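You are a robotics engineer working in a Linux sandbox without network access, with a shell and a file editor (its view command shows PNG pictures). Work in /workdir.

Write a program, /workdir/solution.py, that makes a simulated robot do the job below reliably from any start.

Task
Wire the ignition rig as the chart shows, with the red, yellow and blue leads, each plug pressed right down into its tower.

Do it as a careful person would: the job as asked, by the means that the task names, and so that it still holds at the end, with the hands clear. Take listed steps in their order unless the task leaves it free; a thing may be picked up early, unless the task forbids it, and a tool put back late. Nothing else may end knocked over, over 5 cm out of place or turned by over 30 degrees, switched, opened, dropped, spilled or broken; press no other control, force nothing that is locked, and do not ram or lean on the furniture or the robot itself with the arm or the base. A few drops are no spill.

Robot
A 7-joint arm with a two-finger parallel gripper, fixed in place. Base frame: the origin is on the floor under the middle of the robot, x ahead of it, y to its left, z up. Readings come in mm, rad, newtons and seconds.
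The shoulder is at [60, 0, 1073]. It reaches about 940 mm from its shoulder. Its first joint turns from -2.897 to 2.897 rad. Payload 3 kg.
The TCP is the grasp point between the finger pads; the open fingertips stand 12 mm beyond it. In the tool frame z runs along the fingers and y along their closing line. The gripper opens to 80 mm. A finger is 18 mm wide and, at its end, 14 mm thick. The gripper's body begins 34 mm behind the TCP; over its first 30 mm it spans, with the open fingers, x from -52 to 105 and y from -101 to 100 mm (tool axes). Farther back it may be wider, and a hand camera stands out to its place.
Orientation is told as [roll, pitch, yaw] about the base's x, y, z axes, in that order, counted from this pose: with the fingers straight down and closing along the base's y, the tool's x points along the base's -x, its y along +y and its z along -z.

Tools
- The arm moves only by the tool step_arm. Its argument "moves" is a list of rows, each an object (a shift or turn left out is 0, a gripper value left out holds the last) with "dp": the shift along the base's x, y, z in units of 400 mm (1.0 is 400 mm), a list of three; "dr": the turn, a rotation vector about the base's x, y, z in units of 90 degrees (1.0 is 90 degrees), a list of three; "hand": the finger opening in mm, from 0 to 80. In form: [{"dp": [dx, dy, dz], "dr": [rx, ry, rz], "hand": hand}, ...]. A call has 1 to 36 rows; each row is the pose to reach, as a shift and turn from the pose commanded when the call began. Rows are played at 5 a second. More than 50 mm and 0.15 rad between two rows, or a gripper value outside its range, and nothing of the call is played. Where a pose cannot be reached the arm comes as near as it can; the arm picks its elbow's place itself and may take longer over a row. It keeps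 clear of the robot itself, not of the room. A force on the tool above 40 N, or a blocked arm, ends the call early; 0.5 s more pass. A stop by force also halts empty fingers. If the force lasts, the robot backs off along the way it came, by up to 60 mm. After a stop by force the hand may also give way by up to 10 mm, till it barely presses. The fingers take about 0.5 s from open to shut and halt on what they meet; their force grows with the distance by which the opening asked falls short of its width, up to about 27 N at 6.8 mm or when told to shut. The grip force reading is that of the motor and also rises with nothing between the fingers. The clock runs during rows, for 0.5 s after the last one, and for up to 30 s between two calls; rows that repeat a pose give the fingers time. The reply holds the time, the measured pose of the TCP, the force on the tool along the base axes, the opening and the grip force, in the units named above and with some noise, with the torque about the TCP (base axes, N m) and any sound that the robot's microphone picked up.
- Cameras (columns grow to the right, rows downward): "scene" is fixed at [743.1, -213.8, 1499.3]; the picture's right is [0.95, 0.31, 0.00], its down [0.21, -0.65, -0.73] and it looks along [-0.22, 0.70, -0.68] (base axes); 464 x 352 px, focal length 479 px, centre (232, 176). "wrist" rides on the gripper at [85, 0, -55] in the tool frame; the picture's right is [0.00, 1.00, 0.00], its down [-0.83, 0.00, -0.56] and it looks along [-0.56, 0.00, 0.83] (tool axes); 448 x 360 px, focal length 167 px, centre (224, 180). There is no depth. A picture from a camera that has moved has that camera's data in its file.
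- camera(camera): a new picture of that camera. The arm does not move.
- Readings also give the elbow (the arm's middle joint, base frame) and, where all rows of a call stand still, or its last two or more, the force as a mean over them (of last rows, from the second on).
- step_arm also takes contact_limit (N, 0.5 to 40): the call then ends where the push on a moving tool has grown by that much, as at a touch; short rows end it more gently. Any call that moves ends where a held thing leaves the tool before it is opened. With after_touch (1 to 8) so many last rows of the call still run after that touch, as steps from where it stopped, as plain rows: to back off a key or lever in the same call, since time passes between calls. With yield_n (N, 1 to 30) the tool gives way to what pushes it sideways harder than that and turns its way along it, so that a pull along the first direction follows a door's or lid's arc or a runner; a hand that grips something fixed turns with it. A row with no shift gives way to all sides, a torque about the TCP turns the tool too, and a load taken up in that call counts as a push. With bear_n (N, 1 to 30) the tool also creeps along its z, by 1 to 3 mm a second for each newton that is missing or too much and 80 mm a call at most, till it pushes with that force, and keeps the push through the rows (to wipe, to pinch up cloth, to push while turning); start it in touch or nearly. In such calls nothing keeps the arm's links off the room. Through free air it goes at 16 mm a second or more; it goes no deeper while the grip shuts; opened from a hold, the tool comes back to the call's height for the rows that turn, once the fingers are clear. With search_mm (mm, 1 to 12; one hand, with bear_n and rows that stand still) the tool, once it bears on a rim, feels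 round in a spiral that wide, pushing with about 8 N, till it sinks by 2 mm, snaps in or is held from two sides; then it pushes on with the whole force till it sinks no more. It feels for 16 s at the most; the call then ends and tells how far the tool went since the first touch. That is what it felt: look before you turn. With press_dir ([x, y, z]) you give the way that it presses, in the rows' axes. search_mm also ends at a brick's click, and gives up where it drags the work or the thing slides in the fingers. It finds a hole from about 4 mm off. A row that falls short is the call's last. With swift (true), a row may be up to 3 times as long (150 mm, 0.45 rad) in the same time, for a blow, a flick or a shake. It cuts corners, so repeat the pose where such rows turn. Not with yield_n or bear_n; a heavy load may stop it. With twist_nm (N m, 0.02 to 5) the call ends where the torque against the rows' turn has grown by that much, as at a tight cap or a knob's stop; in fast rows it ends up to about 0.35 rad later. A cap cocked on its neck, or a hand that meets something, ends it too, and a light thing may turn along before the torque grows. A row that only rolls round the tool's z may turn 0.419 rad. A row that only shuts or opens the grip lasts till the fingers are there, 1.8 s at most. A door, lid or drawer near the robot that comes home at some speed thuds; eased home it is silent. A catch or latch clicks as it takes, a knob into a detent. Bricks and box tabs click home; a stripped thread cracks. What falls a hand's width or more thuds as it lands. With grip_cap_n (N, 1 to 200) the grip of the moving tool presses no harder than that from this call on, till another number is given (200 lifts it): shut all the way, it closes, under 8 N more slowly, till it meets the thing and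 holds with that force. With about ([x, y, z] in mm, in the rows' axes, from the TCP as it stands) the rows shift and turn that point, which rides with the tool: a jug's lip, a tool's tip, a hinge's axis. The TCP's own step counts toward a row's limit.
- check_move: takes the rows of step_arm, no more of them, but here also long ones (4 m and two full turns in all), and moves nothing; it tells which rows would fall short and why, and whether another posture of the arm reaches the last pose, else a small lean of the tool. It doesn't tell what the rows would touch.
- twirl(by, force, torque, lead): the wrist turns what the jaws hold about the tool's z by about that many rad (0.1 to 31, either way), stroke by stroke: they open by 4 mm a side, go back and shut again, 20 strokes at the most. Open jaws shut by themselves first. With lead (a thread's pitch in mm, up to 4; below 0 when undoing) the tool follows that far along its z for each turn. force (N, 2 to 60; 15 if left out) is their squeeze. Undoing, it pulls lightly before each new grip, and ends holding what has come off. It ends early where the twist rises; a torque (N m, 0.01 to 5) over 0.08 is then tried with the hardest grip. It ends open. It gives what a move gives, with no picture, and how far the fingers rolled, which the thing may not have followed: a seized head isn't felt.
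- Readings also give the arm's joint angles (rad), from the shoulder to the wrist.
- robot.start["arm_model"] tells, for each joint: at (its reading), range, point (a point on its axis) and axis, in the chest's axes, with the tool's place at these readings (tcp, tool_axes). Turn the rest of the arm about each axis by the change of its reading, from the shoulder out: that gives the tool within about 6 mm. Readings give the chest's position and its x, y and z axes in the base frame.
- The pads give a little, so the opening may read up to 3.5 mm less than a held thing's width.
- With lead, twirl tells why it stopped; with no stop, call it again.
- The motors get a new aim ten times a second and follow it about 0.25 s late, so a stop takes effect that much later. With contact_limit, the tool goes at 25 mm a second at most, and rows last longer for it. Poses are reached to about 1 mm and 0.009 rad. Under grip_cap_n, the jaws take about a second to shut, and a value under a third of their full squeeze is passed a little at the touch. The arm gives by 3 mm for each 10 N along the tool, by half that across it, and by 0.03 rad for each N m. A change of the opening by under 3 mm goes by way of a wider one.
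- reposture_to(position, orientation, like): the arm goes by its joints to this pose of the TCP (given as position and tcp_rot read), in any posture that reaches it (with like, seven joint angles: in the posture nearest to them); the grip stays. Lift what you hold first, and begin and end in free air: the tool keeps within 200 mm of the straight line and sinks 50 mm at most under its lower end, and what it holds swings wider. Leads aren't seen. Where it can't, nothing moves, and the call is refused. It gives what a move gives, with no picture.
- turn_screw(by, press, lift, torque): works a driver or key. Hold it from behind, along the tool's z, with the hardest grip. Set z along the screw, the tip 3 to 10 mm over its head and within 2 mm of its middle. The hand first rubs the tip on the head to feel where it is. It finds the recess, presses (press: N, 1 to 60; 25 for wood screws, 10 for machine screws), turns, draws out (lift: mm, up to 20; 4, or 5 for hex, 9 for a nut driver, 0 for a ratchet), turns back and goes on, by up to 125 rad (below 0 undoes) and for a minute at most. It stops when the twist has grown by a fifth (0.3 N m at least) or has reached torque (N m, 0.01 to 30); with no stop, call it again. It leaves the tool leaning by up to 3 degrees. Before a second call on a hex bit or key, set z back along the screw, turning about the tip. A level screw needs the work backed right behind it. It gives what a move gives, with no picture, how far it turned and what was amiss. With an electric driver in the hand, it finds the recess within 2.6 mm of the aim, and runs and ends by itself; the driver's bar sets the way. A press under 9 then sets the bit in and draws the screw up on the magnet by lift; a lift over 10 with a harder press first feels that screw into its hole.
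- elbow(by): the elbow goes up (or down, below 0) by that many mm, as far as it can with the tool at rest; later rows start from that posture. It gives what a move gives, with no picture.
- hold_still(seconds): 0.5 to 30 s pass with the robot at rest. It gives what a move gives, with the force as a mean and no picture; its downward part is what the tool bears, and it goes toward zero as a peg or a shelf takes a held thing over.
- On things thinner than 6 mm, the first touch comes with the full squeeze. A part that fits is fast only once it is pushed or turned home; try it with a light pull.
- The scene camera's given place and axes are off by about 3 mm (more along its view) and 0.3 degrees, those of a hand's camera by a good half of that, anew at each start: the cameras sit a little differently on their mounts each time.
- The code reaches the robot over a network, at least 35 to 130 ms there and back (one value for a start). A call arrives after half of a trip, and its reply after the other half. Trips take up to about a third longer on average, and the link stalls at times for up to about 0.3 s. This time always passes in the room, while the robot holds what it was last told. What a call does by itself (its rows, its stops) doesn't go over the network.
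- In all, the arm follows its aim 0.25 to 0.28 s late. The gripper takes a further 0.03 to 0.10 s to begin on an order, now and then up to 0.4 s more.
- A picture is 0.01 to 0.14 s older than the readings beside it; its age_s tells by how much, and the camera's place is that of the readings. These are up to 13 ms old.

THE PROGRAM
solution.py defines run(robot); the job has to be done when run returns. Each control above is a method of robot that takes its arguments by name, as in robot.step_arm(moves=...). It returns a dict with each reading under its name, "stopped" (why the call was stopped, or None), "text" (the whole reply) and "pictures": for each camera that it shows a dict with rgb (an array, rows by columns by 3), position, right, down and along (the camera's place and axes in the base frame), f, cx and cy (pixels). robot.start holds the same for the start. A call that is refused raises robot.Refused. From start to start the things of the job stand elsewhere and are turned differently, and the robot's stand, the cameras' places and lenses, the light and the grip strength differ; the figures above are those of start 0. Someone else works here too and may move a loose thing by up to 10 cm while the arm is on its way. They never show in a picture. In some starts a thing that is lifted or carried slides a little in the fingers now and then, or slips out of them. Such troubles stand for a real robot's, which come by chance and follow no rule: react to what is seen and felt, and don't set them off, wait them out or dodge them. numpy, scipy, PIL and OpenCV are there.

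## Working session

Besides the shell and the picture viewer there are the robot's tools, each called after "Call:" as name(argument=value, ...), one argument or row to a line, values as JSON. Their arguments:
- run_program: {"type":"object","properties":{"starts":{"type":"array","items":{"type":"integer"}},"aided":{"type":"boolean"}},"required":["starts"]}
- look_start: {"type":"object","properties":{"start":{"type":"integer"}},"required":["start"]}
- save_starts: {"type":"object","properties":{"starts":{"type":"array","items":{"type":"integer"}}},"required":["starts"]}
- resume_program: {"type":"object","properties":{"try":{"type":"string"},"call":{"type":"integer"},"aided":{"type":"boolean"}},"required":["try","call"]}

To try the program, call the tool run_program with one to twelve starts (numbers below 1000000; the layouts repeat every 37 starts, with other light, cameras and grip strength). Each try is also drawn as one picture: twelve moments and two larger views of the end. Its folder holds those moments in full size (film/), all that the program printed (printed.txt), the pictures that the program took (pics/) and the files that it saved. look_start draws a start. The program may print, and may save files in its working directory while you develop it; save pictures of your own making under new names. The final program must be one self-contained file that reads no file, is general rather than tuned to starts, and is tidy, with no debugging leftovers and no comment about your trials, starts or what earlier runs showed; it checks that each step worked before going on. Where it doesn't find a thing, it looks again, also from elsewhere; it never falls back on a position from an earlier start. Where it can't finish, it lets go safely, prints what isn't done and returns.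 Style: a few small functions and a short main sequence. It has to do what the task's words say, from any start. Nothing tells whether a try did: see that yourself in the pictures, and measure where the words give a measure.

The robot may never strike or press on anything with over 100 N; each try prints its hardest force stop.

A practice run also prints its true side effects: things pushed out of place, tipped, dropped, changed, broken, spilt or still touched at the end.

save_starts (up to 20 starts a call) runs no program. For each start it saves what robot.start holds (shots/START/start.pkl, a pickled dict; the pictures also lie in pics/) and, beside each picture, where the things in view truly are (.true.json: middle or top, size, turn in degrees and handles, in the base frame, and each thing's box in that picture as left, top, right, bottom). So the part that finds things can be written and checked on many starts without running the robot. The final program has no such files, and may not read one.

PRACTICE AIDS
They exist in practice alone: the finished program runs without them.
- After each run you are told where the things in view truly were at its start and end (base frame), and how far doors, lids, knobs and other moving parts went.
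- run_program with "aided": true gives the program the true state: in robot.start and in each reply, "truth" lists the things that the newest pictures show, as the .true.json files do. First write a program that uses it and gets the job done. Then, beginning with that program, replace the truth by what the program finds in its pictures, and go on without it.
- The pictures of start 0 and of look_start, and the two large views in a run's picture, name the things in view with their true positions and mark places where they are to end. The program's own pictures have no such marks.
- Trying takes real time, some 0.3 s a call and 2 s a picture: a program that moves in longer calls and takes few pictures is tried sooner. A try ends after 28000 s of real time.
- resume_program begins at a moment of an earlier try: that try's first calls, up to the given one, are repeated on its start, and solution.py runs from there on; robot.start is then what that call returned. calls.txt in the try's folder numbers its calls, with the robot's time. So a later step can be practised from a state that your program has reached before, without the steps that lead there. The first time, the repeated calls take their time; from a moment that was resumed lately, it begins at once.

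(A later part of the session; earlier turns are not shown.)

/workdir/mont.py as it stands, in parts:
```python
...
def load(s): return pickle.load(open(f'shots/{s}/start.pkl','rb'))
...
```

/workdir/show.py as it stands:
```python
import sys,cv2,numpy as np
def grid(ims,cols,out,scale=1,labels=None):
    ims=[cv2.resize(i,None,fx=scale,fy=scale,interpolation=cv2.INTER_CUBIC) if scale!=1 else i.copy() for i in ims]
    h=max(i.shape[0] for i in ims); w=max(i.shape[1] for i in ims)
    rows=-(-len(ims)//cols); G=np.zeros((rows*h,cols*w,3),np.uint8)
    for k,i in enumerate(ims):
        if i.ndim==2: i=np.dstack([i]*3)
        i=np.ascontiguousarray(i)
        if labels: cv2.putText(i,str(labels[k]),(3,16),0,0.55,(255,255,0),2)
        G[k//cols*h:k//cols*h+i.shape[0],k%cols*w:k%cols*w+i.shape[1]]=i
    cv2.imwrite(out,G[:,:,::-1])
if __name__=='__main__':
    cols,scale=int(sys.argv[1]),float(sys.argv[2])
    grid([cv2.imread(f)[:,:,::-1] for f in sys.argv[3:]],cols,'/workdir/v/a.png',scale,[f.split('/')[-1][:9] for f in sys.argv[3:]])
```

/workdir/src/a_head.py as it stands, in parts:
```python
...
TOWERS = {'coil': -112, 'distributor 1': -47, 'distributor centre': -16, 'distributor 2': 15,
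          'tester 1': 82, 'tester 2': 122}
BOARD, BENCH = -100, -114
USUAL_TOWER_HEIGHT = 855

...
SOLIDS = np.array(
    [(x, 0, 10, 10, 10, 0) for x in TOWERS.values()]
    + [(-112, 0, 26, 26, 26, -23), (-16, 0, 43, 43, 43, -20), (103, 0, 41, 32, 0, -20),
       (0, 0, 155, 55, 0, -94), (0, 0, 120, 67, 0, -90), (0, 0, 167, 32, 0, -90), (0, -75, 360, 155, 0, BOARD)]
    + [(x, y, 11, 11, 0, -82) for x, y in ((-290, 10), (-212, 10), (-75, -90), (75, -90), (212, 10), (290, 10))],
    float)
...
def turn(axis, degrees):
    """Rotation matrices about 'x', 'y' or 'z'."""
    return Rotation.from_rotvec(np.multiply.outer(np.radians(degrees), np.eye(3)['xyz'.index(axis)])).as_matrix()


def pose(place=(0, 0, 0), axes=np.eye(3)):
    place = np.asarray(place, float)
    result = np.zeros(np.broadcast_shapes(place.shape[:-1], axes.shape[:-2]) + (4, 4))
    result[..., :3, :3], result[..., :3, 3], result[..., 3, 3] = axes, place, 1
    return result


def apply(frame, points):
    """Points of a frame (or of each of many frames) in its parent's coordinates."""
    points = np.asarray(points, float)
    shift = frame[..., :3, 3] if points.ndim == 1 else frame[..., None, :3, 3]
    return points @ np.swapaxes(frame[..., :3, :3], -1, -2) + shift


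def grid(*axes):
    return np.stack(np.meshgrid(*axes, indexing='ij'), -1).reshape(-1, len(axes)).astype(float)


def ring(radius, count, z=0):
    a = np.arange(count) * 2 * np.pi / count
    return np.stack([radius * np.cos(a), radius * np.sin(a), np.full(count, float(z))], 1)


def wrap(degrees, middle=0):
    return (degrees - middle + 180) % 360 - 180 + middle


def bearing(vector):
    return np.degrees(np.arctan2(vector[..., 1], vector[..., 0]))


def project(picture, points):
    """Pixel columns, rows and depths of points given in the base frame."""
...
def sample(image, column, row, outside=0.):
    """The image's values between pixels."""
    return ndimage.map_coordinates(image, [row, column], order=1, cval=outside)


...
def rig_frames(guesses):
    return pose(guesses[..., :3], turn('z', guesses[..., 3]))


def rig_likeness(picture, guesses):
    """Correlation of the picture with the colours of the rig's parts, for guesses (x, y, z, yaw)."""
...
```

View /workdir/v/a.png

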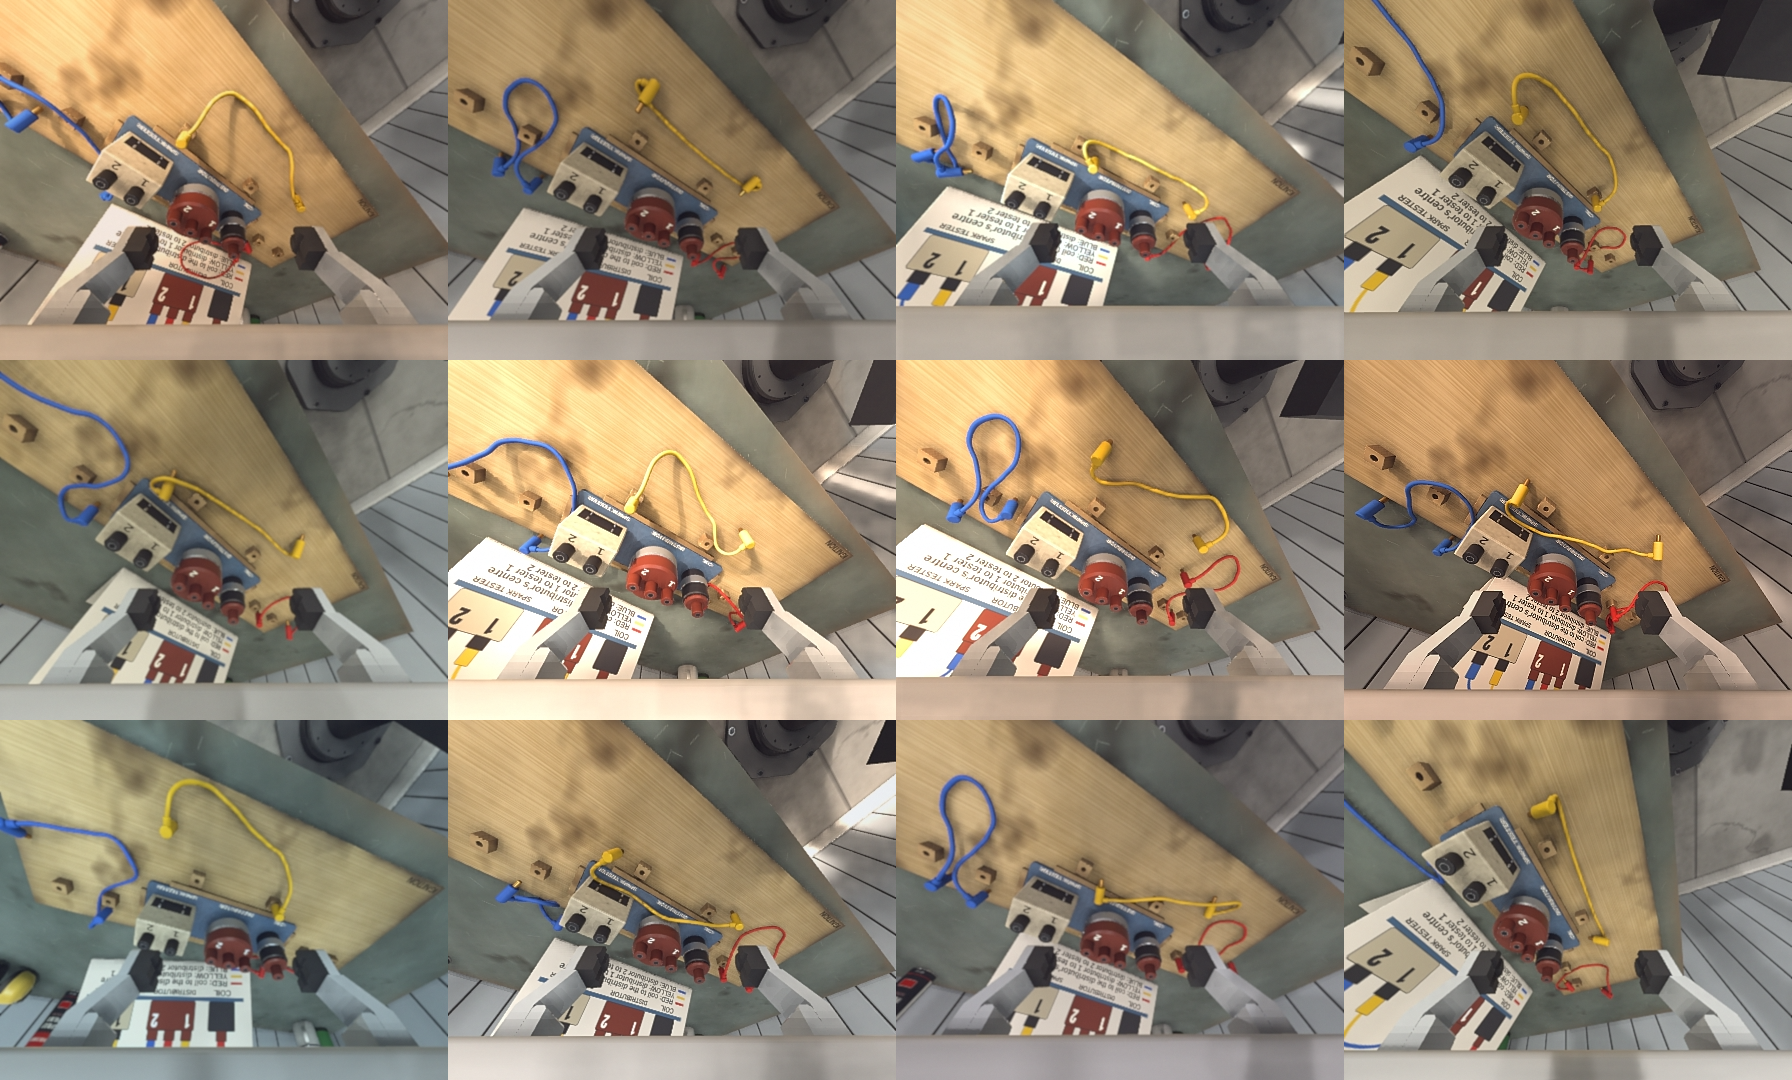

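```bash
cd /workdir; cat > src/b_rig.py <<'E'


def shifted(picture, shift):
    """The picture with the hand camera's place corrected by a shift along the tool's axes."""
    return dict(picture, position=picture['position'] + picture['tool'][:3, :3] @ shift)


def socket_contrast(picture, guesses, count=12):
    """How well the sockets' bright rims show where guesses (x, y, z, yaw) put them, per socket."""
    points = np.array([[ring(r, count) + (x, 0, 0) for r in (2.6, 5, 7.4)] for x in TOWERS.values()])
    column, row, _ = project(picture, apply(rig_frames(guesses), points.reshape(-1, 3)))
    shade = np.log(picture['rgb'][..., 1:].mean(-1) + 8)
    hole, rim, tower = np.moveaxis(sample(shade, column, row).reshape(-1, *points.shape[:3]), 2, 0)
    return (np.clip(rim - hole, -.2, .6) + np.clip(rim - tower, -.2, .3)).mean(-1)


def best_of(guesses, score):
    return guesses[np.concatenate([score(part) for part in np.array_split(guesses, len(guesses) // 4000 + 1)]).argmax()]


def rig_exactly(pictures, guess):
    """The rig's (x, y, z, yaw), the hand camera's shift on its mount and the sockets' contrast."""
    def steps(*spans):
        return grid(*[np.linspace(-half, half, count) for half, count in spans])

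    def contrast(guesses, shift=np.zeros(3)):
        return np.mean([socket_contrast(shifted(p, shift), guesses).mean(1) for p in pictures], 0)

    for spans in (((30, 11), (30, 11), (24, 5), (9, 7)), ((6, 5), (6, 5), (9, 5), (2, 5))):
        guess = best_of(guess + steps(*spans), lambda g: sum(rig_likeness(p, g) for p in pictures))
    guess = best_of(guess + steps((10, 11), (10, 11), (12, 9), (3.6, 7)), contrast)
    start = np.r_[guess, 0, 0, 0]
    fit = minimize(lambda x: .002 * x[4:] @ x[4:] - contrast(x[None, :4], x[4:])[0], start, method='Nelder-Mead',
                   options=dict(initial_simplex=np.vstack([start, start + np.eye(7)]), xatol=.03, fatol=1e-3))
    return fit.x[:4], fit.x[4:], -fit.fun


def chart_frames(rig, guesses):
    """Frames on the middle of the chart's lower edge, y up its face, for guesses (x, y, yaw)."""
    place = np.stack([guesses[..., 0], guesses[..., 1], np.full(guesses.shape[:-1], BENCH)], -1)
    return rig @ pose(place, turn('z', guesses[..., 2]) @ turn('x', CHART_SLOPE))


def find_chart(pictures, rig):
    """The chart's (x, y, yaw) in the rig's frame: its white margin against what surrounds it."""
    def margin(inset):
        return np.vstack([grid(np.linspace(-190, 190, 12), [inset], [0]),
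                          grid([inset - 210, 210 - inset], np.linspace(20, 220, 6), [0])])

    def contrast(guesses, inset):
        total = 0
        for picture in pictures:
            white = cv2.dilate(np.log(picture['rgb'].min(-1) + 8.), np.ones((3, 3)))
            white[hand_mask(picture)] = np.nan
            inner, outer = (sample(white, *project(picture, apply(chart_frames(rig, guesses), margin(d)))[:2], np.nan)
                            for d in (inset, -inset))
            total = total + np.nansum(np.clip(inner - outer, -.6, .6), 1)
        return total

    guess = best_of(grid(np.arange(-300, 301, 15), np.arange(60, 300, 12), np.arange(-36, 37, 4)),
                    lambda g: contrast(g, 16))
    return best_of(guess + grid(np.arange(-18, 19, 3), np.arange(-15, 16, 3), np.arange(-5, 6)),
                   lambda g: contrast(g, 6))


def hand_mask(picture):
    """Pixels of a hand camera's picture that the hand itself covers."""
    mask = np.zeros(picture['rgb'].shape[:2], np.uint8)
    if 'tool' in picture:
        inner = picture['opening'] / 2
        parts = [grid([-21, 22], [-101, 101], [-36, -44])]
        for side in (-1, 1):
            parts += [grid([-10, 10], [inner - .5, inner + 14], [-9, 13]) * (1, side, 1),
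                      np.vstack([grid([-10, 10], [inner + 2, inner + 15], [-8]),
                                 grid([-12, 12], [inner + 5, inner + 29], [-36])]) * (1, side, 1)]
        for part in parts:
            corners = np.stack(project(picture, apply(picture['tool'], part))[:2], 1)
            cv2.fillConvexPoly(mask, cv2.convexHull(np.round(corners).astype(np.int32)), 1)
        mask[int(project(picture, apply(picture['tool'], (22, 0, -34)))[1]):] = 1
    return mask > 0
E
sed -i 's/^USUAL_TOWER_HEIGHT = 855/USUAL_TOWER_HEIGHT = 855\nCHART_SLOPE = 63/' src/a_head.py
cat > t_rig2.py <<'E'
exec(open('src/a_head.py').read()+open('src/b_rig.py').read())
import pickle,glob,time
from show import grid as G
ims=[];out={}
for f in sorted(glob.glob('runs/008*/log.pkl')):
    D=pickle.load(open(f,'rb')); T={t['name']:t for l in D['log'] for t in l['truth']}
    r=T['ignition rig']; c=T.get('wiring chart'); P=D['log'][3:7]
    t=time.time(); g,sh,k=rig_exactly(P,D['g']); t1=time.time()-t; rig=rig_frames(g)
    ch=find_chart(P+[D['scene']],rig)
    ct=(np.array(c['centre'])-turn('z',c['yaw'])@(0,96.5,0)-g[:3])@rig[:3,:3]
    print(f[9:-8],(g-np.r_[r['centre'],r['yaw']]-[0,0,50,360]).round(1),sh.round(1),round(k,2),'chart err',(ch-[ct[0],ct[1],wrap(c['yaw']-g[3])]).round(),round(t1,1),round(time.time()-t,1))
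    out[f]=(g,sh,ch)
    im=P[2]['rgb'].copy(); im[hand_mask(P[2])]//=2
    q=np.stack(project(P[2],apply(chart_frames(rig,ch),[(-210,200,0),(-210,0,0),(210,0,0),(210,200,0)]))[:2],1).astype(np.int32); cv2.polylines(im,[q],False,(255,0,255))
    ims.append(im)
G(ims[:3],3,'v/a.png',1.3); pickle.dump(out,open('rigs.pkl','wb'))
E
python3 t_rig2.py
```

```text
start0 [ 2.1  3.7 -2.4  2.7] [ 1.  -0.3  0.1] 0.13 chart err [-9.  2.  1.] 4.0 4.6
start10 [ 0.9  1.3  1.6 -0. ] [ 0.3  0.5 -0.2] 0.27 chart err [ 1.  2. -0.] 3.6 4.2
start12 [-0.7 -1.1 -3.4 -0.2] [ 0.9 -2.   0.1] 0.31 chart err [-1. -0.  1.] 3.3 4.0
start20 [-0.9  0.8 -1.6  0.2] [ 2.1 -0.2 -0. ] 0.38 chart err [-0.  0. -1.] 4.8 5.4
start22 [ 0.3 -0.5  2.   0.4] [-0.5 -0.7  0. ] 0.2 chart err [2. 0. 1.] 4.7 5.3
start30 [ 0.2  0.5  2.1 -0.4] [ 0.7 -1.9 -0.7] 0.56 chart err [-0. -1.  1.] 3.5 4.0
start31 [-0.   0.7 -1.1  0.5] [ 3.1 -0.2 -0.1] 0.52 chart err [-0. -2.  0.] 7.1 7.7
start33 [0.6 0.8 3.7 0.4] [ 0.2 -1.8 -0.4] 0.7 chart err [ 3. -0.  1.] 5.5 6.1
start35 [   0.4   -1.4    3.1 -359.8] [-0.1 -2.3 -0.1] 0.19 chart err [-1. -1. -1.] 10.1 10.8
start4 [-0.4  1.7  0.1  0.3] [-0.   0.1 -0.2] 0.44 chart err [7. 3. 0.] 5.1 5.8
start6 [-1.2  0.4 -0.2 -0.1] [-0.   0.8 -0.2] 0.23 chart err [5. 0. 1.] 5.2 5.8
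start7 [-0.8  0.6  4.2  0.4] [-0.5 -1.   0.2] 0.32 chart err [ 5. -2.  0.] 4.2 4.8
```

View /workdir/v/a.png

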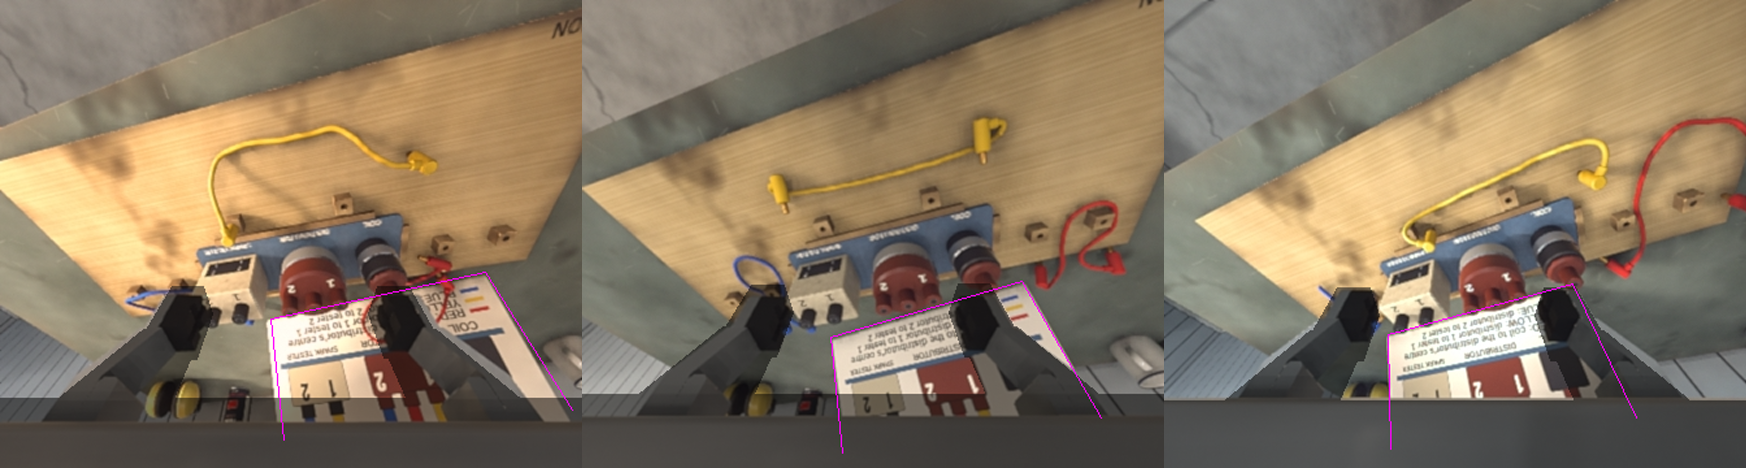

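```bash
cd /workdir; cat > t_col.py <<'E'
exec(open('src/a_head.py').read()+open('src/b_rig.py').read())
import pickle,glob,time
from show import grid as G
R=pickle.load(open('rigs.pkl','rb')); ims=[]
np.set_printoptions(precision=2,suppress=True,linewidth=200)
for f,(g,sh,ch) in R.items():
    D=pickle.load(open(f,'rb')); rig=rig_frames(g); o={}
    for p in D['log']:
        L=np.log(cv2.GaussianBlur(p['rgb'].astype(np.float32),(0,0),.6)+6); F=np.stack([L[...,0]-L[...,1],L[...,1]-L[...,2],L[...,1]])
        def at(X):
            c,r,_=project(p,X); v=np.stack([sample(x,c,r,np.nan) for x in F],-1); return v[(r<215)&np.isfinite(v[:,0])]
        w=np.median(at(apply(rig,grid(np.arange(-340,341,20),np.arange(-220,-100,20),[BOARD]))),0)
        o.setdefault('wood',[]).append(w[None])
        o.setdefault('cap',[]).append(at(apply(rig,ring(30,12,-20)+(-16,0,0)))-w)
        o.setdefault('plate',[]).append(at(apply(rig,grid([-140,-75,40],[-40],[-94])))-w)
        for t in p['truth']:
            if 'plug' in t['name'] and t.get('box'):
                o.setdefault(t['name'][:3],[]).append(at(np.array(t['centre'])[None]-3*turn('z',t['yaw'])[:,0])-w)
    print(f[14:-8].ljust(2),*[f'{k} {np.median(np.vstack(o[k]),0)[:3 if k=="wood" else 2]}' for k in ('wood','red','cap','yel','blu','plate')])
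    if f[14:-8] in('30','35','20'):
        for i,k in((1,0),(4,1),(8,2)):
            p=D['log'][i]; L=np.log(p['rgb'].astype(np.float32)+6); w=o['wood'][i][0]
            a=L[...,0]-L[...,1]-w[0]; b=L[...,1]-L[...,2]-w[1]
            ims.append(cv2.applyColorMap(np.clip([a,b,-a-b-.6][k]*200,0,255).astype(np.uint8),cv2.COLORMAP_TURBO)[:280,:,::-1])
G(ims,3,'v/a.png',1.3)
E
python3 t_col.py 2>/dev/null
```

```text
(no output)
```

View /workdir/v/a.png

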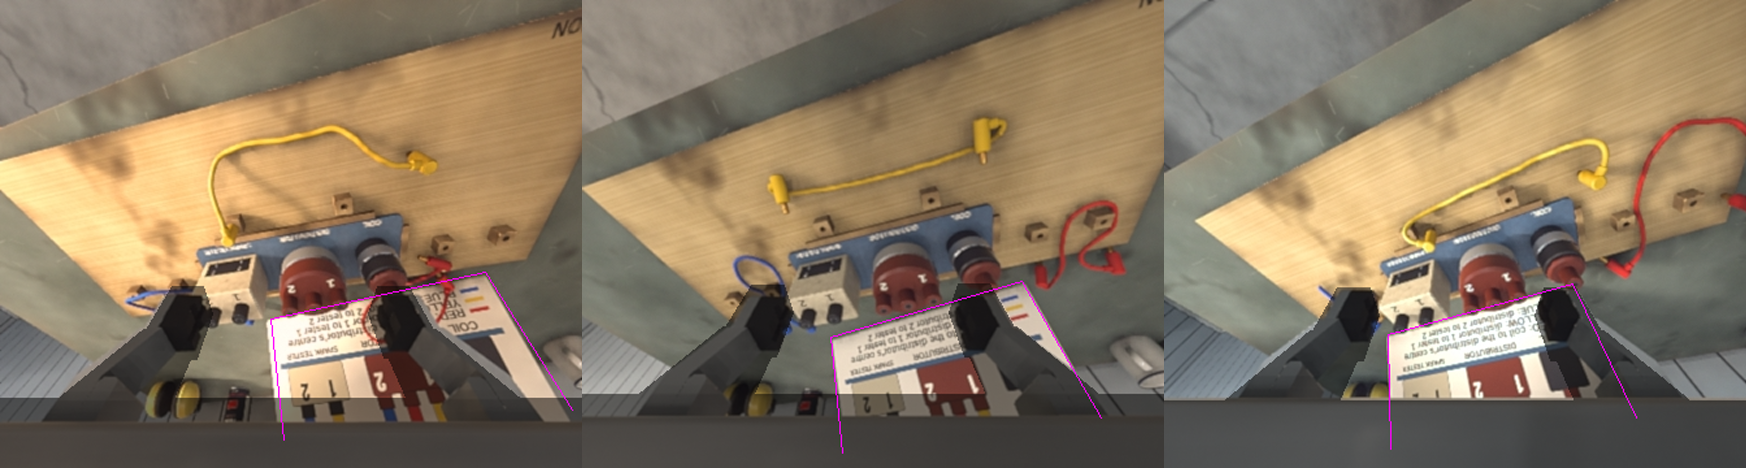

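```bash
cd /workdir; sed -i "s/ and t.get('box')//" t_col.py; python3 -W ignore t_col.py
```

```text
0  wood [0.24 0.4  5.1 ] red [ 0.88 -0.33] cap [ 0.38 -0.26] yel [0.05 0.59] blu [-0.62 -0.89] plate [-0.31 -0.49]
10 wood [0.18 0.34 4.9 ] red [ 0.92 -0.34] cap [ 0.38 -0.24] yel [0.06 0.85] blu [-0.52 -0.88] plate [-0.3  -0.48]
12 wood [0.17 0.34 5.25] red [ 1.04 -0.34] cap [ 0.43 -0.24] yel [0.04 0.71] blu [-0.57 -0.89] plate [-0.32 -0.49]
20 wood [0.17 0.36 4.87] red [ 0.95 -0.34] cap [ 0.36 -0.24] yel [0.09 0.76] blu [-0.54 -0.87] plate [-0.28 -0.47]
22 wood [0.13 0.33 5.02] red [ 0.92 -0.32] cap [ 0.36 -0.24] yel [0.08 0.73] blu [-0.5  -0.86] plate [-0.28 -0.45]
30 wood [0.21 0.38 5.32] red [ 0.91 -0.3 ] cap [ 0.45 -0.2 ] yel [-0.06  0.28] blu [-0.58 -0.87] plate [-0.3  -0.49]
31 wood [0.22 0.36 4.99] red [ 0.92 -0.3 ] cap [ 0.39 -0.23] yel [0.08 0.77] blu [-0.64 -0.87] plate [-0.27 -0.45]
33 wood [0.27 0.39 4.99] red [ 0.98 -0.36] cap [ 0.42 -0.23] yel [-0.04  0.51] blu [-0.61 -0.89] plate [-0.29 -0.48]
35 wood [0.05 0.27 5.11] red [ 0.87 -0.24] cap [ 0.37 -0.25] yel [0.09 0.78] blu [-0.54 -0.86] plate [-0.29 -0.48]
4  wood [0.15 0.31 5.03] red [ 0.98 -0.31] cap [ 0.37 -0.24] yel [0.09 0.87] blu [-0.53 -0.86] plate [-0.27 -0.47]
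6  wood [0.16 0.29 4.97] red [ 0.92 -0.33] cap [ 0.38 -0.22] yel [0.07 0.81] blu [-0.47 -0.85] plate [-0.27 -0.45]
7  wood [0.15 0.32 5.05] red [ 0.88 -0.28] cap [ 0.39 -0.22] yel [0.07 0.88] blu [-0.46 -0.85] plate [-0.3  -0.48]
```

View /workdir/v/a.png

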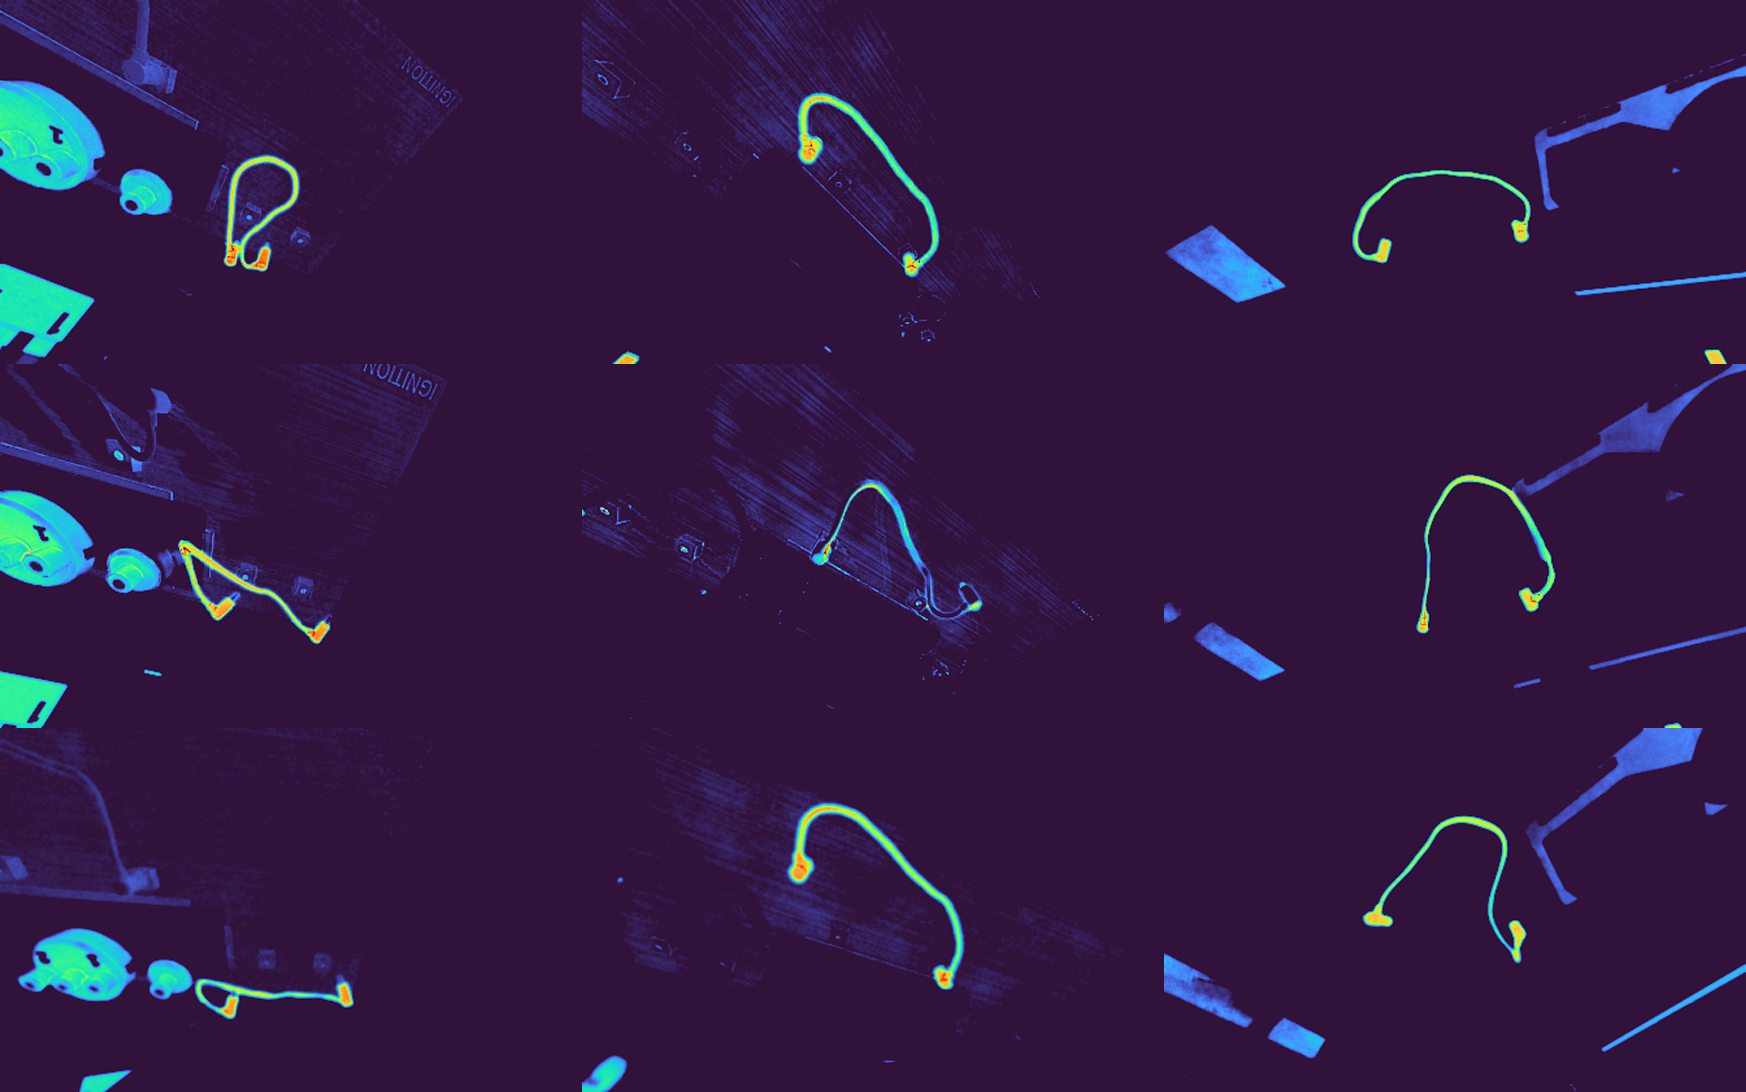

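```bash
cd /workdir; cat > t_col.py <<'E'
exec(open('src/a_head.py').read()+open('src/b_rig.py').read())
import pickle,glob,time
from show import grid as G
R=pickle.load(open('rigs.pkl','rb')); ims=[]
for s,i in ((30,4),(30,6),(33,5),(0,4)):
    f=f'runs/008_start{s}/log.pkl'; D=pickle.load(open(f,'rb')); p=D['log'][i]; rig=rig_frames(R[f][0])
    c,r,_=project(p,apply(rig,grid(np.arange(-340,341,20),np.arange(-220,-100,20),[BOARD]))); ok=(c>0)&(c<447)&(r>0)&(r<215)
    im=cv2.GaussianBlur(p['rgb'].astype(np.float32),(0,0),.5)
    w=np.median(im[r[ok].astype(int),c[ok].astype(int)],0); print(w)
    r_,g,b=np.moveaxis(im*(np.array([1.18,1,.71])/(w/w[1])),-1,0)
    cs=(slice(50,230),slice(120,340))
    ims.append(p['rgb'][cs])
    for y in ((2*g-r_-b)/(g+10),(1.6*g-.6*r_-b)/(g+10)):
        ims.append(cv2.applyColorMap(np.clip(y*400,0,255).astype(np.uint8),cv2.COLORMAP_TURBO)[cs][...,::-1])
G(ims,6,'v/a.png',1.5)
p=pickle.load(open('runs/008_start30/log.pkl','rb'))['log'][4]
print([tuple(int(v) for v in x) for x in p['rgb'][182,284:310:2]])
E
python3 -W ignore t_col.py
```

```text
[250.54398 200.00252 133.36986]
[251.47098 203.84187 135.97272]
[183.898   138.12643  90.69026]
[192.67563 149.67133  96.92777]
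[(234, 183, 121), (244, 193, 129), (247, 195, 130), (253, 198, 132), (247, 193, 123), (220, 183, 91), (255, 253, 160), (255, 255, 193), (255, 255, 198), (255, 253, 163), (255, 250, 131), (245, 204, 103), (255, 211, 142)]
```

View /workdir/v/a.png

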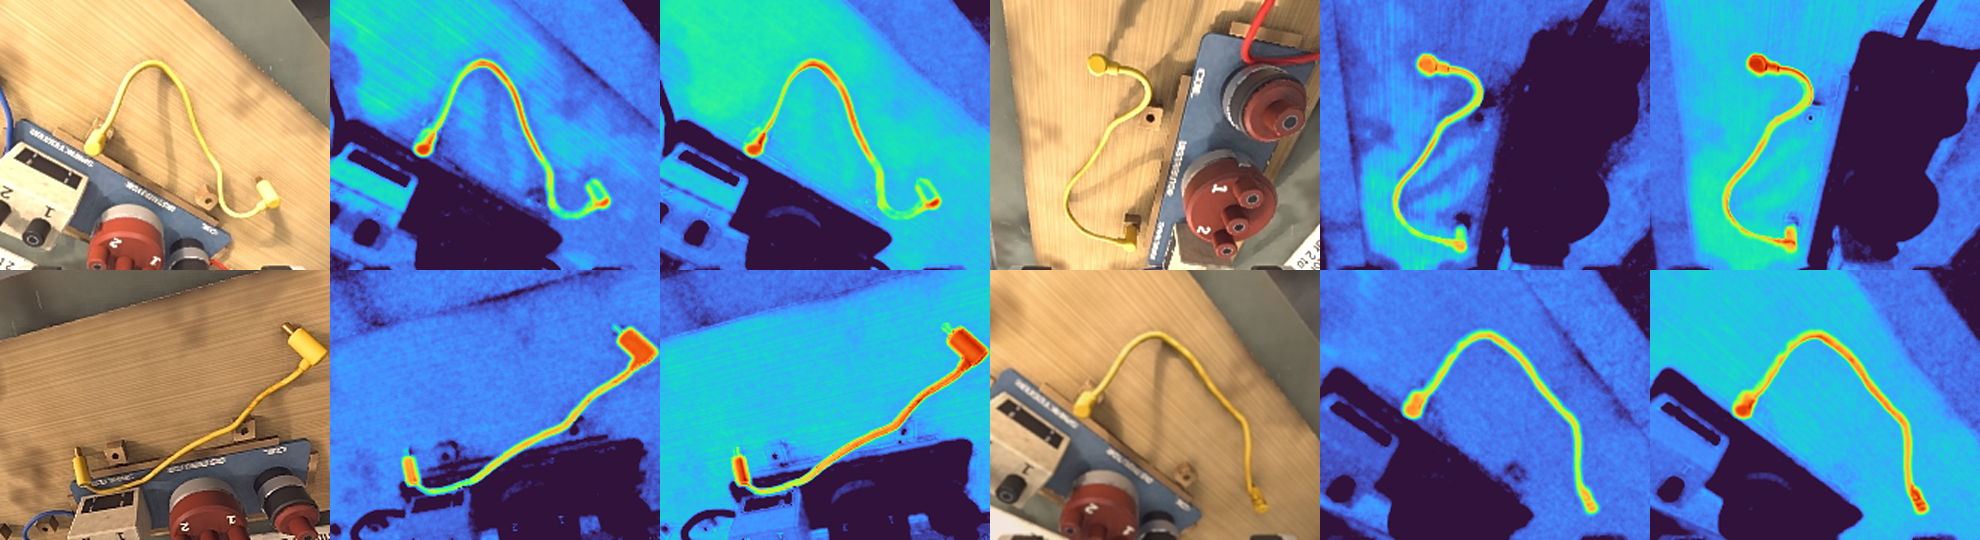

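```bash
cd /workdir; sed -i 's/(22, 0, -34)/(18, 0, -34)/; s/grid(\[-21, 22\], \[-101, 101\], \[-36, -44\])/grid([-18, 18], [-101, 101], [-36, -44])/' src/b_rig.py; cat > src/c_plug.py <<'E'


# ---------------------------------------------------------------- finding the leads

COLOURS = ('red', 'yellow', 'blue')
BOOT_LENGTH, PIN_LENGTH, OUTLET_HEIGHT = 34, 14, 26
# Cylinders of a plug: (middle, axis, half length, radius).
BOOT = ((0, 0, 17), 2, 17, 8)
OUTLET = ((8.5, 0, OUTLET_HEIGHT), 0, 8.5, 5)
CABLE_END = ((20, 0, OUTLET_HEIGHT), 0, 6, 3)
PIN = ((0, 0, -7), 2, 7, 4)


def outline_gap(points, solid):
    """Horizontal distance from points (rig frame) to a solid's outline, below zero within it."""
    x, y, length, width, corner, _ = solid
    a, b = abs(points[..., 0] - x) - length + corner, abs(points[..., 1] - y) - width + corner
    return np.hypot(np.maximum(a, 0), np.maximum(b, 0)) + np.minimum(np.maximum(a, b), 0) - corner


def relief():
    """Height of the solids over a 1 mm raster from (-400, -250) to (400, 100) of the rig's frame."""
    cells = grid(np.arange(-400, 401), np.arange(-250, 101))
    return np.max([np.where(outline_gap(cells, s) < .5, s[5], BENCH) for s in SOLIDS], 0).reshape(801, 351)


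RELIEF = relief()


def pixel_rays(picture, column, row):
    x, y = (column + .5 - picture['cx']) / picture['f'], (row + .5 - picture['cy']) / picture['f']
    rays = picture['along'] + x[..., None] * picture['right'] + y[..., None] * picture['down']
    return rays / np.linalg.norm(rays, axis=-1, keepdims=True)


def ground_seen(picture, rig):
    """For each pixel, the height (rig frame) at which its ray meets the rig, the board or the bench."""
    height, width = picture['rgb'].shape[:2]
    row, column = np.mgrid[.5:height:2, .5:width:2]
    rays, eye = pixel_rays(picture, column, row) @ rig[:3, :3], apply(np.linalg.inv(rig), picture['position'])
    slope = rays[..., :2] / np.minimum(rays[..., 2:], -.01)
    ground = np.full(row.shape, BENCH, np.float32)
    for z in np.arange(BENCH + 2, min(1, eye[2]), 2):
        cell = np.clip(eye[:2] + slope * (z - eye[2]) + (400.5, 250.5), 0, (800, 350)).astype(int)
        ground[RELIEF[cell[..., 0], cell[..., 1]] >= z] = z
    return cv2.resize(ground, (width, height), interpolation=cv2.INTER_NEAREST)


def white_balance(pictures, rig):
    """Gains that take out the colour cast, judged by the wood of the board."""
    wood = np.vstack([p['rgb'][(ground_seen(p, rig) == BOARD) & ~hand_mask(p) & (p['rgb'].max(-1) < 250)]
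                      for p in pictures]) + 1.
    return np.array([1.18, 1, .71]) / np.median(wood / wood[:, 1:2], 0)


def lead_masks(rgb, gains):
    """For each colour of lead, how much of each pixel it covers."""
    def square(size):
        return np.ones((size, size), np.uint8)

    smooth = cv2.GaussianBlur(rgb.astype(np.float32), (0, 0), .6)
    r, g, b = np.moveaxis(smooth * gains.astype(np.float32), -1, 0)
    yellowness = (2 * g - r - b) / (g + 10)
    around = cv2.blur(cv2.morphologyEx(yellowness, cv2.MORPH_OPEN, square(41)), (15, 15))
    yellow = (yellowness > np.maximum(.27, around + .15)) & (r > .85 * g) & (g > 1.35 * b + 8)
    glare = (smooth[..., 1] > 246) & (smooth[..., 2] < 225) & (cv2.dilate(yellow.astype(np.uint8), square(11)) > 0)
    masks = {}
    for colour, core, level in (('red', r + 6 > 2.25 * (g + 6), r - 1.9 * g),
                                ('yellow', yellow | glare, np.where(glare, 40, 1.75 * g - r - b)),
                                ('blue', b + 6 > 1.8 * (r + 6), b - 1.55 * r)):
        core = cv2.morphologyEx(core.astype(np.uint8), cv2.MORPH_OPEN, square(2), anchor=(0, 0))
        core = np.roll(core, (1, 1), (0, 1))
        high = np.maximum(cv2.dilate(level, square(5)), 5)
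        low = np.minimum(cv2.erode(level, square(5)), -.3 * high)
        share = np.clip(((level - low) / (high - low) - .5) * 1.5 + .5, 0, 1)
        masks[colour] = np.maximum(share * cv2.dilate(core, square(5)), cv2.erode(core, square(3)))
    return masks


class View:
    """A picture with its leads marked, and with what hides things in it."""

    def __init__(self, picture, rig, gains):
        self.picture = picture
        self.cover = lead_masks(picture['rgb'], gains)
        self.ground = cv2.dilate(ground_seen(picture, rig), np.ones((3, 3))) + rig[2, 3]
        self.ground[hand_mask(picture)] = np.inf
        self.inside, self.screened = {}, {}
        for colour, cover in self.cover.items():
            mask = cv2.resize(cover, None, fx=3, fy=3) > .5
            inward, outward = (cv2.distanceTransform(m.astype(np.uint8), cv2.DIST_L2, 5) for m in (mask, ~mask))
            self.inside[colour] = np.where(mask, inward - .5, .5 - outward)[1::3, 1::3] / 3
            others = np.max([c for name, c in self.cover.items() if name != colour], 0)
            self.screened[colour] = (cv2.dilate(others, np.ones((3, 3))) > .5) & (cover < .5)

    def depth_within(self, points, colours):
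        """How far (mm) within each colour's outline the points appear; nan where they are hidden."""
        column, row, depth = project(self.picture, points)
        height, width = self.ground.shape
        i, j = np.clip(row + .5, 0, height - 1).astype(int), np.clip(column + .5, 0, width - 1).astype(int)
        seen = (i > 0) & (j > 0) & (i < height - 1) & (j < width - 1) & (points[..., 2] > self.ground[i, j])
        scale = np.linalg.norm(points - self.picture['position'], axis=-1)
        scale = depth * np.sqrt(depth / scale) / self.picture['f']
        return np.array([np.where(seen & ~self.screened[c][i, j], self.inside[c][i, j] * scale, np.nan)
                         for c in colours], np.float32)


def carve(views, points):
    """The points that lie within a lead in every view that shows them, with the depth within, by colour."""
    least = np.full((len(COLOURS), len(points)), np.inf, np.float32)
    count = np.zeros(least.shape, int)
    for view in views:
        within = view.depth_within(points, COLOURS)
        least, count = np.fmin(least, within), count + np.isfinite(within)
        keep = (least > -1).any(0)
        points, least, count = points[keep], least[:, keep], count[:, keep]
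    keep = (least > -1) & (count >= min(3, len(views) - 1))
    return {colour: (points[k], depth[k]) for colour, k, depth in zip(COLOURS, keep, least)}


def cylinder_cover(eye, rays, cylinder, blur):
    """How far rays from the eye (plug frame) are covered by one of the plug's cylinders."""
    middle, axis, half, radius = cylinder
    offset = np.asarray(middle) - eye
    depth = rays @ offset
    sine = np.sqrt(np.maximum(1 - rays[:, axis] ** 2, 1e-6))
    along = abs(offset[axis] - depth * rays[:, axis]) / sine
    across = np.sqrt(np.maximum(offset @ offset - depth ** 2 - along ** 2, 0))
    cos, sin = ring(1, 24)[:7, :2].T[..., None]
    gap = ((along - half * sine) * cos + across * sin - radius * np.sqrt(1 - (sine * cos) ** 2)).max(0)
    return .5 - .5 * np.tanh(gap / blur)


class Silhouettes:
    """The pixels around a plug in some views, to be matched by the plug's shape."""

    def __init__(self, views, colour, middle):
        self.parts = []
        for view in views:
            picture = view.picture
            column, row, depth = project(picture, middle)
            size = depth / picture['f']
            stride = 2 if size < .75 else 1
            rows, columns = np.mgrid[0:view.ground.shape[0]:stride, 0:view.ground.shape[1]:stride]
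            near = (abs(rows - row) < 60 / size) & (abs(columns - column) < 60 / size)
            rows, columns = rows[near], columns[near]
            rays, offset = pixel_rays(picture, columns, rows), middle - picture['position']
            keep = ((np.linalg.norm(np.cross(rays, offset), axis=1) < 32) & (view.ground[rows, columns] < middle[2])
                    & ~view.screened[colour][rows, columns])
            if keep.sum() > 50:
                weight = min(size * stride, 1.5) / 20
                self.parts.append((picture['position'], rays[keep], view.cover[colour][rows, columns][keep], size, weight))

    def drawn(self, plug):
        inverse = np.linalg.inv(plug)
        for place, rays, _, size, _ in self.parts:
            eye, rays = apply(inverse, place), rays @ plug[:3, :3]
            cover = np.max([cylinder_cover(eye, rays, c, .9 * size) for c in (BOOT, OUTLET, CABLE_END)], 0)
            yield cover * (1 - cylinder_cover(eye, rays, PIN, .9 * size)) if eye[2] < 0 else cover

    def misfit(self, plug):
        """Colour that the shape leaves over counts less than colour that it lacks: it may be cable."""
        return np.concatenate([np.zeros(0)] + [weight * (drawn - seen) * np.where(drawn > seen, 1, .7) for drawn, (
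            _, _, seen, _, weight) in zip(self.drawn(plug), self.parts)])

    def overlaps(self, plug):
        """Per view, the share of the shape that shows the plug's colour (nan if little of it is seen)."""
        return np.array([(drawn * seen).sum() / (drawn ** 2).sum() if drawn.sum() * weight ** 2 > .2 else np.nan
                         for drawn, (_, _, seen, _, weight) in zip(self.drawn(plug), self.parts)])

    def fit(self, plug, stiffness=.002, rounds=15):
        """The plug's pose that matches best near the given one, and what is left unmatched."""
        def moved(x):
            return plug @ pose((0, 0, 17)) @ pose(x[:3], Rotation.from_rotvec(x[3:] / 20).as_matrix()) @ pose((0, 0, -17))

        fit = least_squares(lambda x: np.r_[self.misfit(moved(x)), stiffness * x], np.zeros(6), max_nfev=rounds,
                            diff_step=1e-3, x_scale=2, ftol=3e-3, method='lm' if False else 'trf')
        return moved(fit.x), fit.cost


def plug_guesses(views, colour, places):
    """Distinct poses, with the boot's middle at one of the places, that fit into the colour's outlines."""
    def within(points):
        depths = np.array([view.depth_within(points, [colour])[0] for view in views])
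        return np.where(np.isfinite(depths), depths, 9)

    def lack(points, radius):
        return np.clip(radius - within(points), 0, 7).mean(0)

    k = np.arange(160) + .5
    axes = turn('z', k * 137.508) @ turn('y', np.degrees(np.arccos(1 - k / 80)))
    boots = (pose(places)[:, None] @ pose(axes=axes) @ pose((0, 0, -17))).reshape(-1, 4, 4)
    cost = lack(apply(boots, [(0, 0, 7), (0, 0, 17), (0, 0, 27)]), 7.5).sum(1)
    cost += .3 * np.clip(within(apply(boots, [(0, 0, -7), (0, 0, 41)])).min(0) + 1, 0, 6).sum(1)
    best = np.argsort(cost)[:400]
    plugs = (boots[best, None] @ pose(axes=turn('z', np.arange(0, 360, 15)))).reshape(-1, 4, 4)
    outlet = apply(plugs, [(x, 0, OUTLET_HEIGHT) for x in (12, 19, 26)])
    cost = np.repeat(cost[best], 24) + lack(outlet, np.array([5, 3, 2.5])) @ (1, .7, .4)
    guesses = []
    for plug in plugs[np.argsort(cost)[:3000]]:
        if all(np.trace(plug[:3, :3].T @ g[:3, :3]) < 2.4 for g in guesses):
            guesses.append(plug)
            if len(guesses) == 5:
                break
    return guesses


def middle_of(plug):
    return apply(plug, (0, 0, BOOT_LENGTH / 2))


def find_plugs(views, colour, points, depths):
    """The plugs among the carved points of a lead: its thick places that match a plug's shape."""
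    points, depths = points[depths > 3.5], depths[depths > 3.5]
    found = []
    for _ in range(4):
        if not len(points):
            break
        peak = points[depths.argmax()]
        distance = np.linalg.norm(points - peak, axis=1)
        near = np.flatnonzero(distance < 20)
        places = points[near[np.argsort(-depths[near])[:30]]]
        pixels = Silhouettes(views, colour, places.mean(0))
        guesses = plug_guesses(views, colour, (places[:, None] + grid([-1, 1], [-1, 1], [0])).reshape(-1, 3))
        plug, cost = min((pixels.fit(guess, rounds=8) for guess in guesses), key=lambda fit: fit[1])
        plug, cost = pixels.fit(plug)
        found.append((plug, cost, pixels.overlaps(plug), depths.max()))
        keep = (distance > 12) & (np.linalg.norm(points - middle_of(plug), axis=1) > 22)
        points, depths = points[keep], depths[keep]
    return found
E
cat > t_plug.py <<'E'
exec(''.join(open(f'src/{n}.py').read() for n in('a_head','b_rig','c_plug')))
import pickle,glob,time,sys
from show import grid as G
np.set_printoptions(precision=2,suppress=True,linewidth=200)
R=pickle.load(open('rigs.pkl','rb')); ims=[]
def cmp(plug,truth,col):
    c=apply(plug,(4.5,0,10)); T=[t for t in truth if t['name']==col+' plug']
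    t=min(T,key=lambda t:np.linalg.norm(c-t['centre']))
    return (c-t['centre']).round(1), round(wrap(bearing(plug[:3,0])-t['yaw'])), round(np.degrees(np.arccos(plug[2,2]))-t['tilt']), t['tilt']
for f,(g,sh,ch) in R.items():
    if len(sys.argv)>1 and f[14:-8] not in sys.argv[1:]: continue
    D=pickle.load(open(f,'rb')); truth=[t for l in D['log'] for t in l['truth']]
    r=[t for t in truth if t['name']=='ignition rig'][0]; rig=rig_frames(np.r_[r['centre'][:2],854.5,r['yaw']])
    gains=white_balance(D['log'][3:7],rig)
    for k,col in enumerate(COLOURS):
        t=time.time()
        V=[View(p,rig,gains) for p in D['log'] if p['tag']==k]; t1=time.time()
        pts=grid(np.arange(-230,231,4)+(k-1)*250,np.arange(-260,200,4),np.arange(BENCH+4,-30,4))
        C=carve(V,apply(rig,pts)); t2=time.time()
        for plug,cost,ov,d in find_plugs(V,col,*C[col]):
            print(f[14:-8],col[:3],*cmp(plug,truth,col),round(cost,2),ov,round(d,1))
print('%.1f %.1f %.1f'%(t1-t,t2-t1,time.time()-t2))
E
python3 t_plug.py 0 30 35 10
```

```text
0 red [ 0.5  2.9 -9.7] 81 -10 76 0.1 [0.99 1.   1.  ] 7.7
0 red [ 0.4  0.9 -4.4] -1 -3 73 0.09 [0.95 0.99 1.02] 7.0
0 yel [ 7.8  3.4 11.4] 180 135 0 0.57 [0.9  0.8  0.86 0.74] 6.2
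0 yel [-4.1  3.2 -3.8] 2 -1 3 0.17 [0.89 0.91 0.97 1.01] 5.4
0 blu [-1.5  3.9 -2.1] -4 -2 45 0.17 [1.   1.01 1.03] 8.2
0 blu [ 1.3  0.2 -2.3] -20 -3 40 0.1 [0.99 0.95 0.97] 6.2
0 blu [-4.7 -2.7 13.8] 6 72 45 0.32 [1.02 1.03 0.96] 5.1
0 blu [-28.6 -71.8  20.1] 95 108 45 0.23 [0.97 0.73 0.89] 4.3
10 red [-1.7 -1.7  6. ] -38 16 33 0.12 [0.95 0.98 0.93] 7.2
10 red [1.1 0.4 2.8] -1 -4 30 0.13 [0.89 0.94 0.94] 6.3
10 red [-0.9 -5.2 20.5] -116 99 33 0.25 [1.1  1.21 0.94] 3.5
10 yel [-8.3 -9.9 -1.5] 1 -10 102 0.53 [0.9  1.02 0.99 0.94] 6.5
10 yel [1.  1.6 2.1] 6 0 121 0.35 [0.94 0.96 0.95 0.83] 5.7
10 blu [0.4 0.4 1.6] 0 -3 34 0.13 [1.02 0.98 0.98] 7.9
10 blu [ 2.4  0.1 -0.7] 1 -3 6 0.11 [1.01 0.97 0.94] 6.9
10 blu [-2.5  9.3  9.7] -7 110 34 0.28 [1.07 0.86 0.86] 4.7
30 red [-4.3  3.2  4.3] -80 -12 60 0.22 [0.99 1.01 0.98] 7.7
30 red [-0.8 -0.7  2.9] -6 1 74 0.07 [1.   0.99 1.01] 7.5
30 red [ 4.1  4.1 -4.6] 11 -30 60 0.02 [1.07 1.04 0.97] 4.4
30 red [-5.8  2.5  6.8] -172 33 60 0.05 [1.1  1.04 1.  ] 4.4
30 yel [-0.8  0.2  3.4] -2 3 0 0.47 [0.91 0.93 0.97 0.91] 4.9
30 yel [0.3 1.3 2.6] 1 -1 7 0.27 [0.85 0.97 0.84 0.9 ] 4.3
30 blu [0.6 1.2 2.3] -3 -3 4 0.12 [0.98 0.98 0.97] 7.0
30 blu [-0.   1.2  2.1] 2 1 1 0.14 [0.89 0.94 0.94] 6.4
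30 blu [-66.4  -8.8   9. ] -6 11 4 0.45 [ nan 0.98 0.92] 3.9
30 blu [-77.6 -23.1 -11.4] -26 92 4 0.24 [ nan 0.91 0.84] 3.6
35 red [-0.3 -1.   2.2] -1 9 44 0.12 [0.94 0.93 0.99] 7.5
35 red [-1.4 -1.3  3.5] 9 5 45 0.08 [0.92 0.94 0.94] 6.5
35 yel [-0.9 -0.9  3.4] -2 -3 4 0.29 [0.85 0.93 0.89 0.85] 5.1
35 yel [ 0.1 -2.3  4. ] 4 2 2 0.27 [0.82 0.89 0.92 0.84] 5.0
35 blu [ 0.6 -0.2  1.4] 4 -4 40 0.19 [0.81 0.95 0.93] 6.5
35 blu [-0.2  0.8  3.6] 0 0 4 0.22 [0.96 0.93 0.85] 6.1
0.5 0.1 1.1
```

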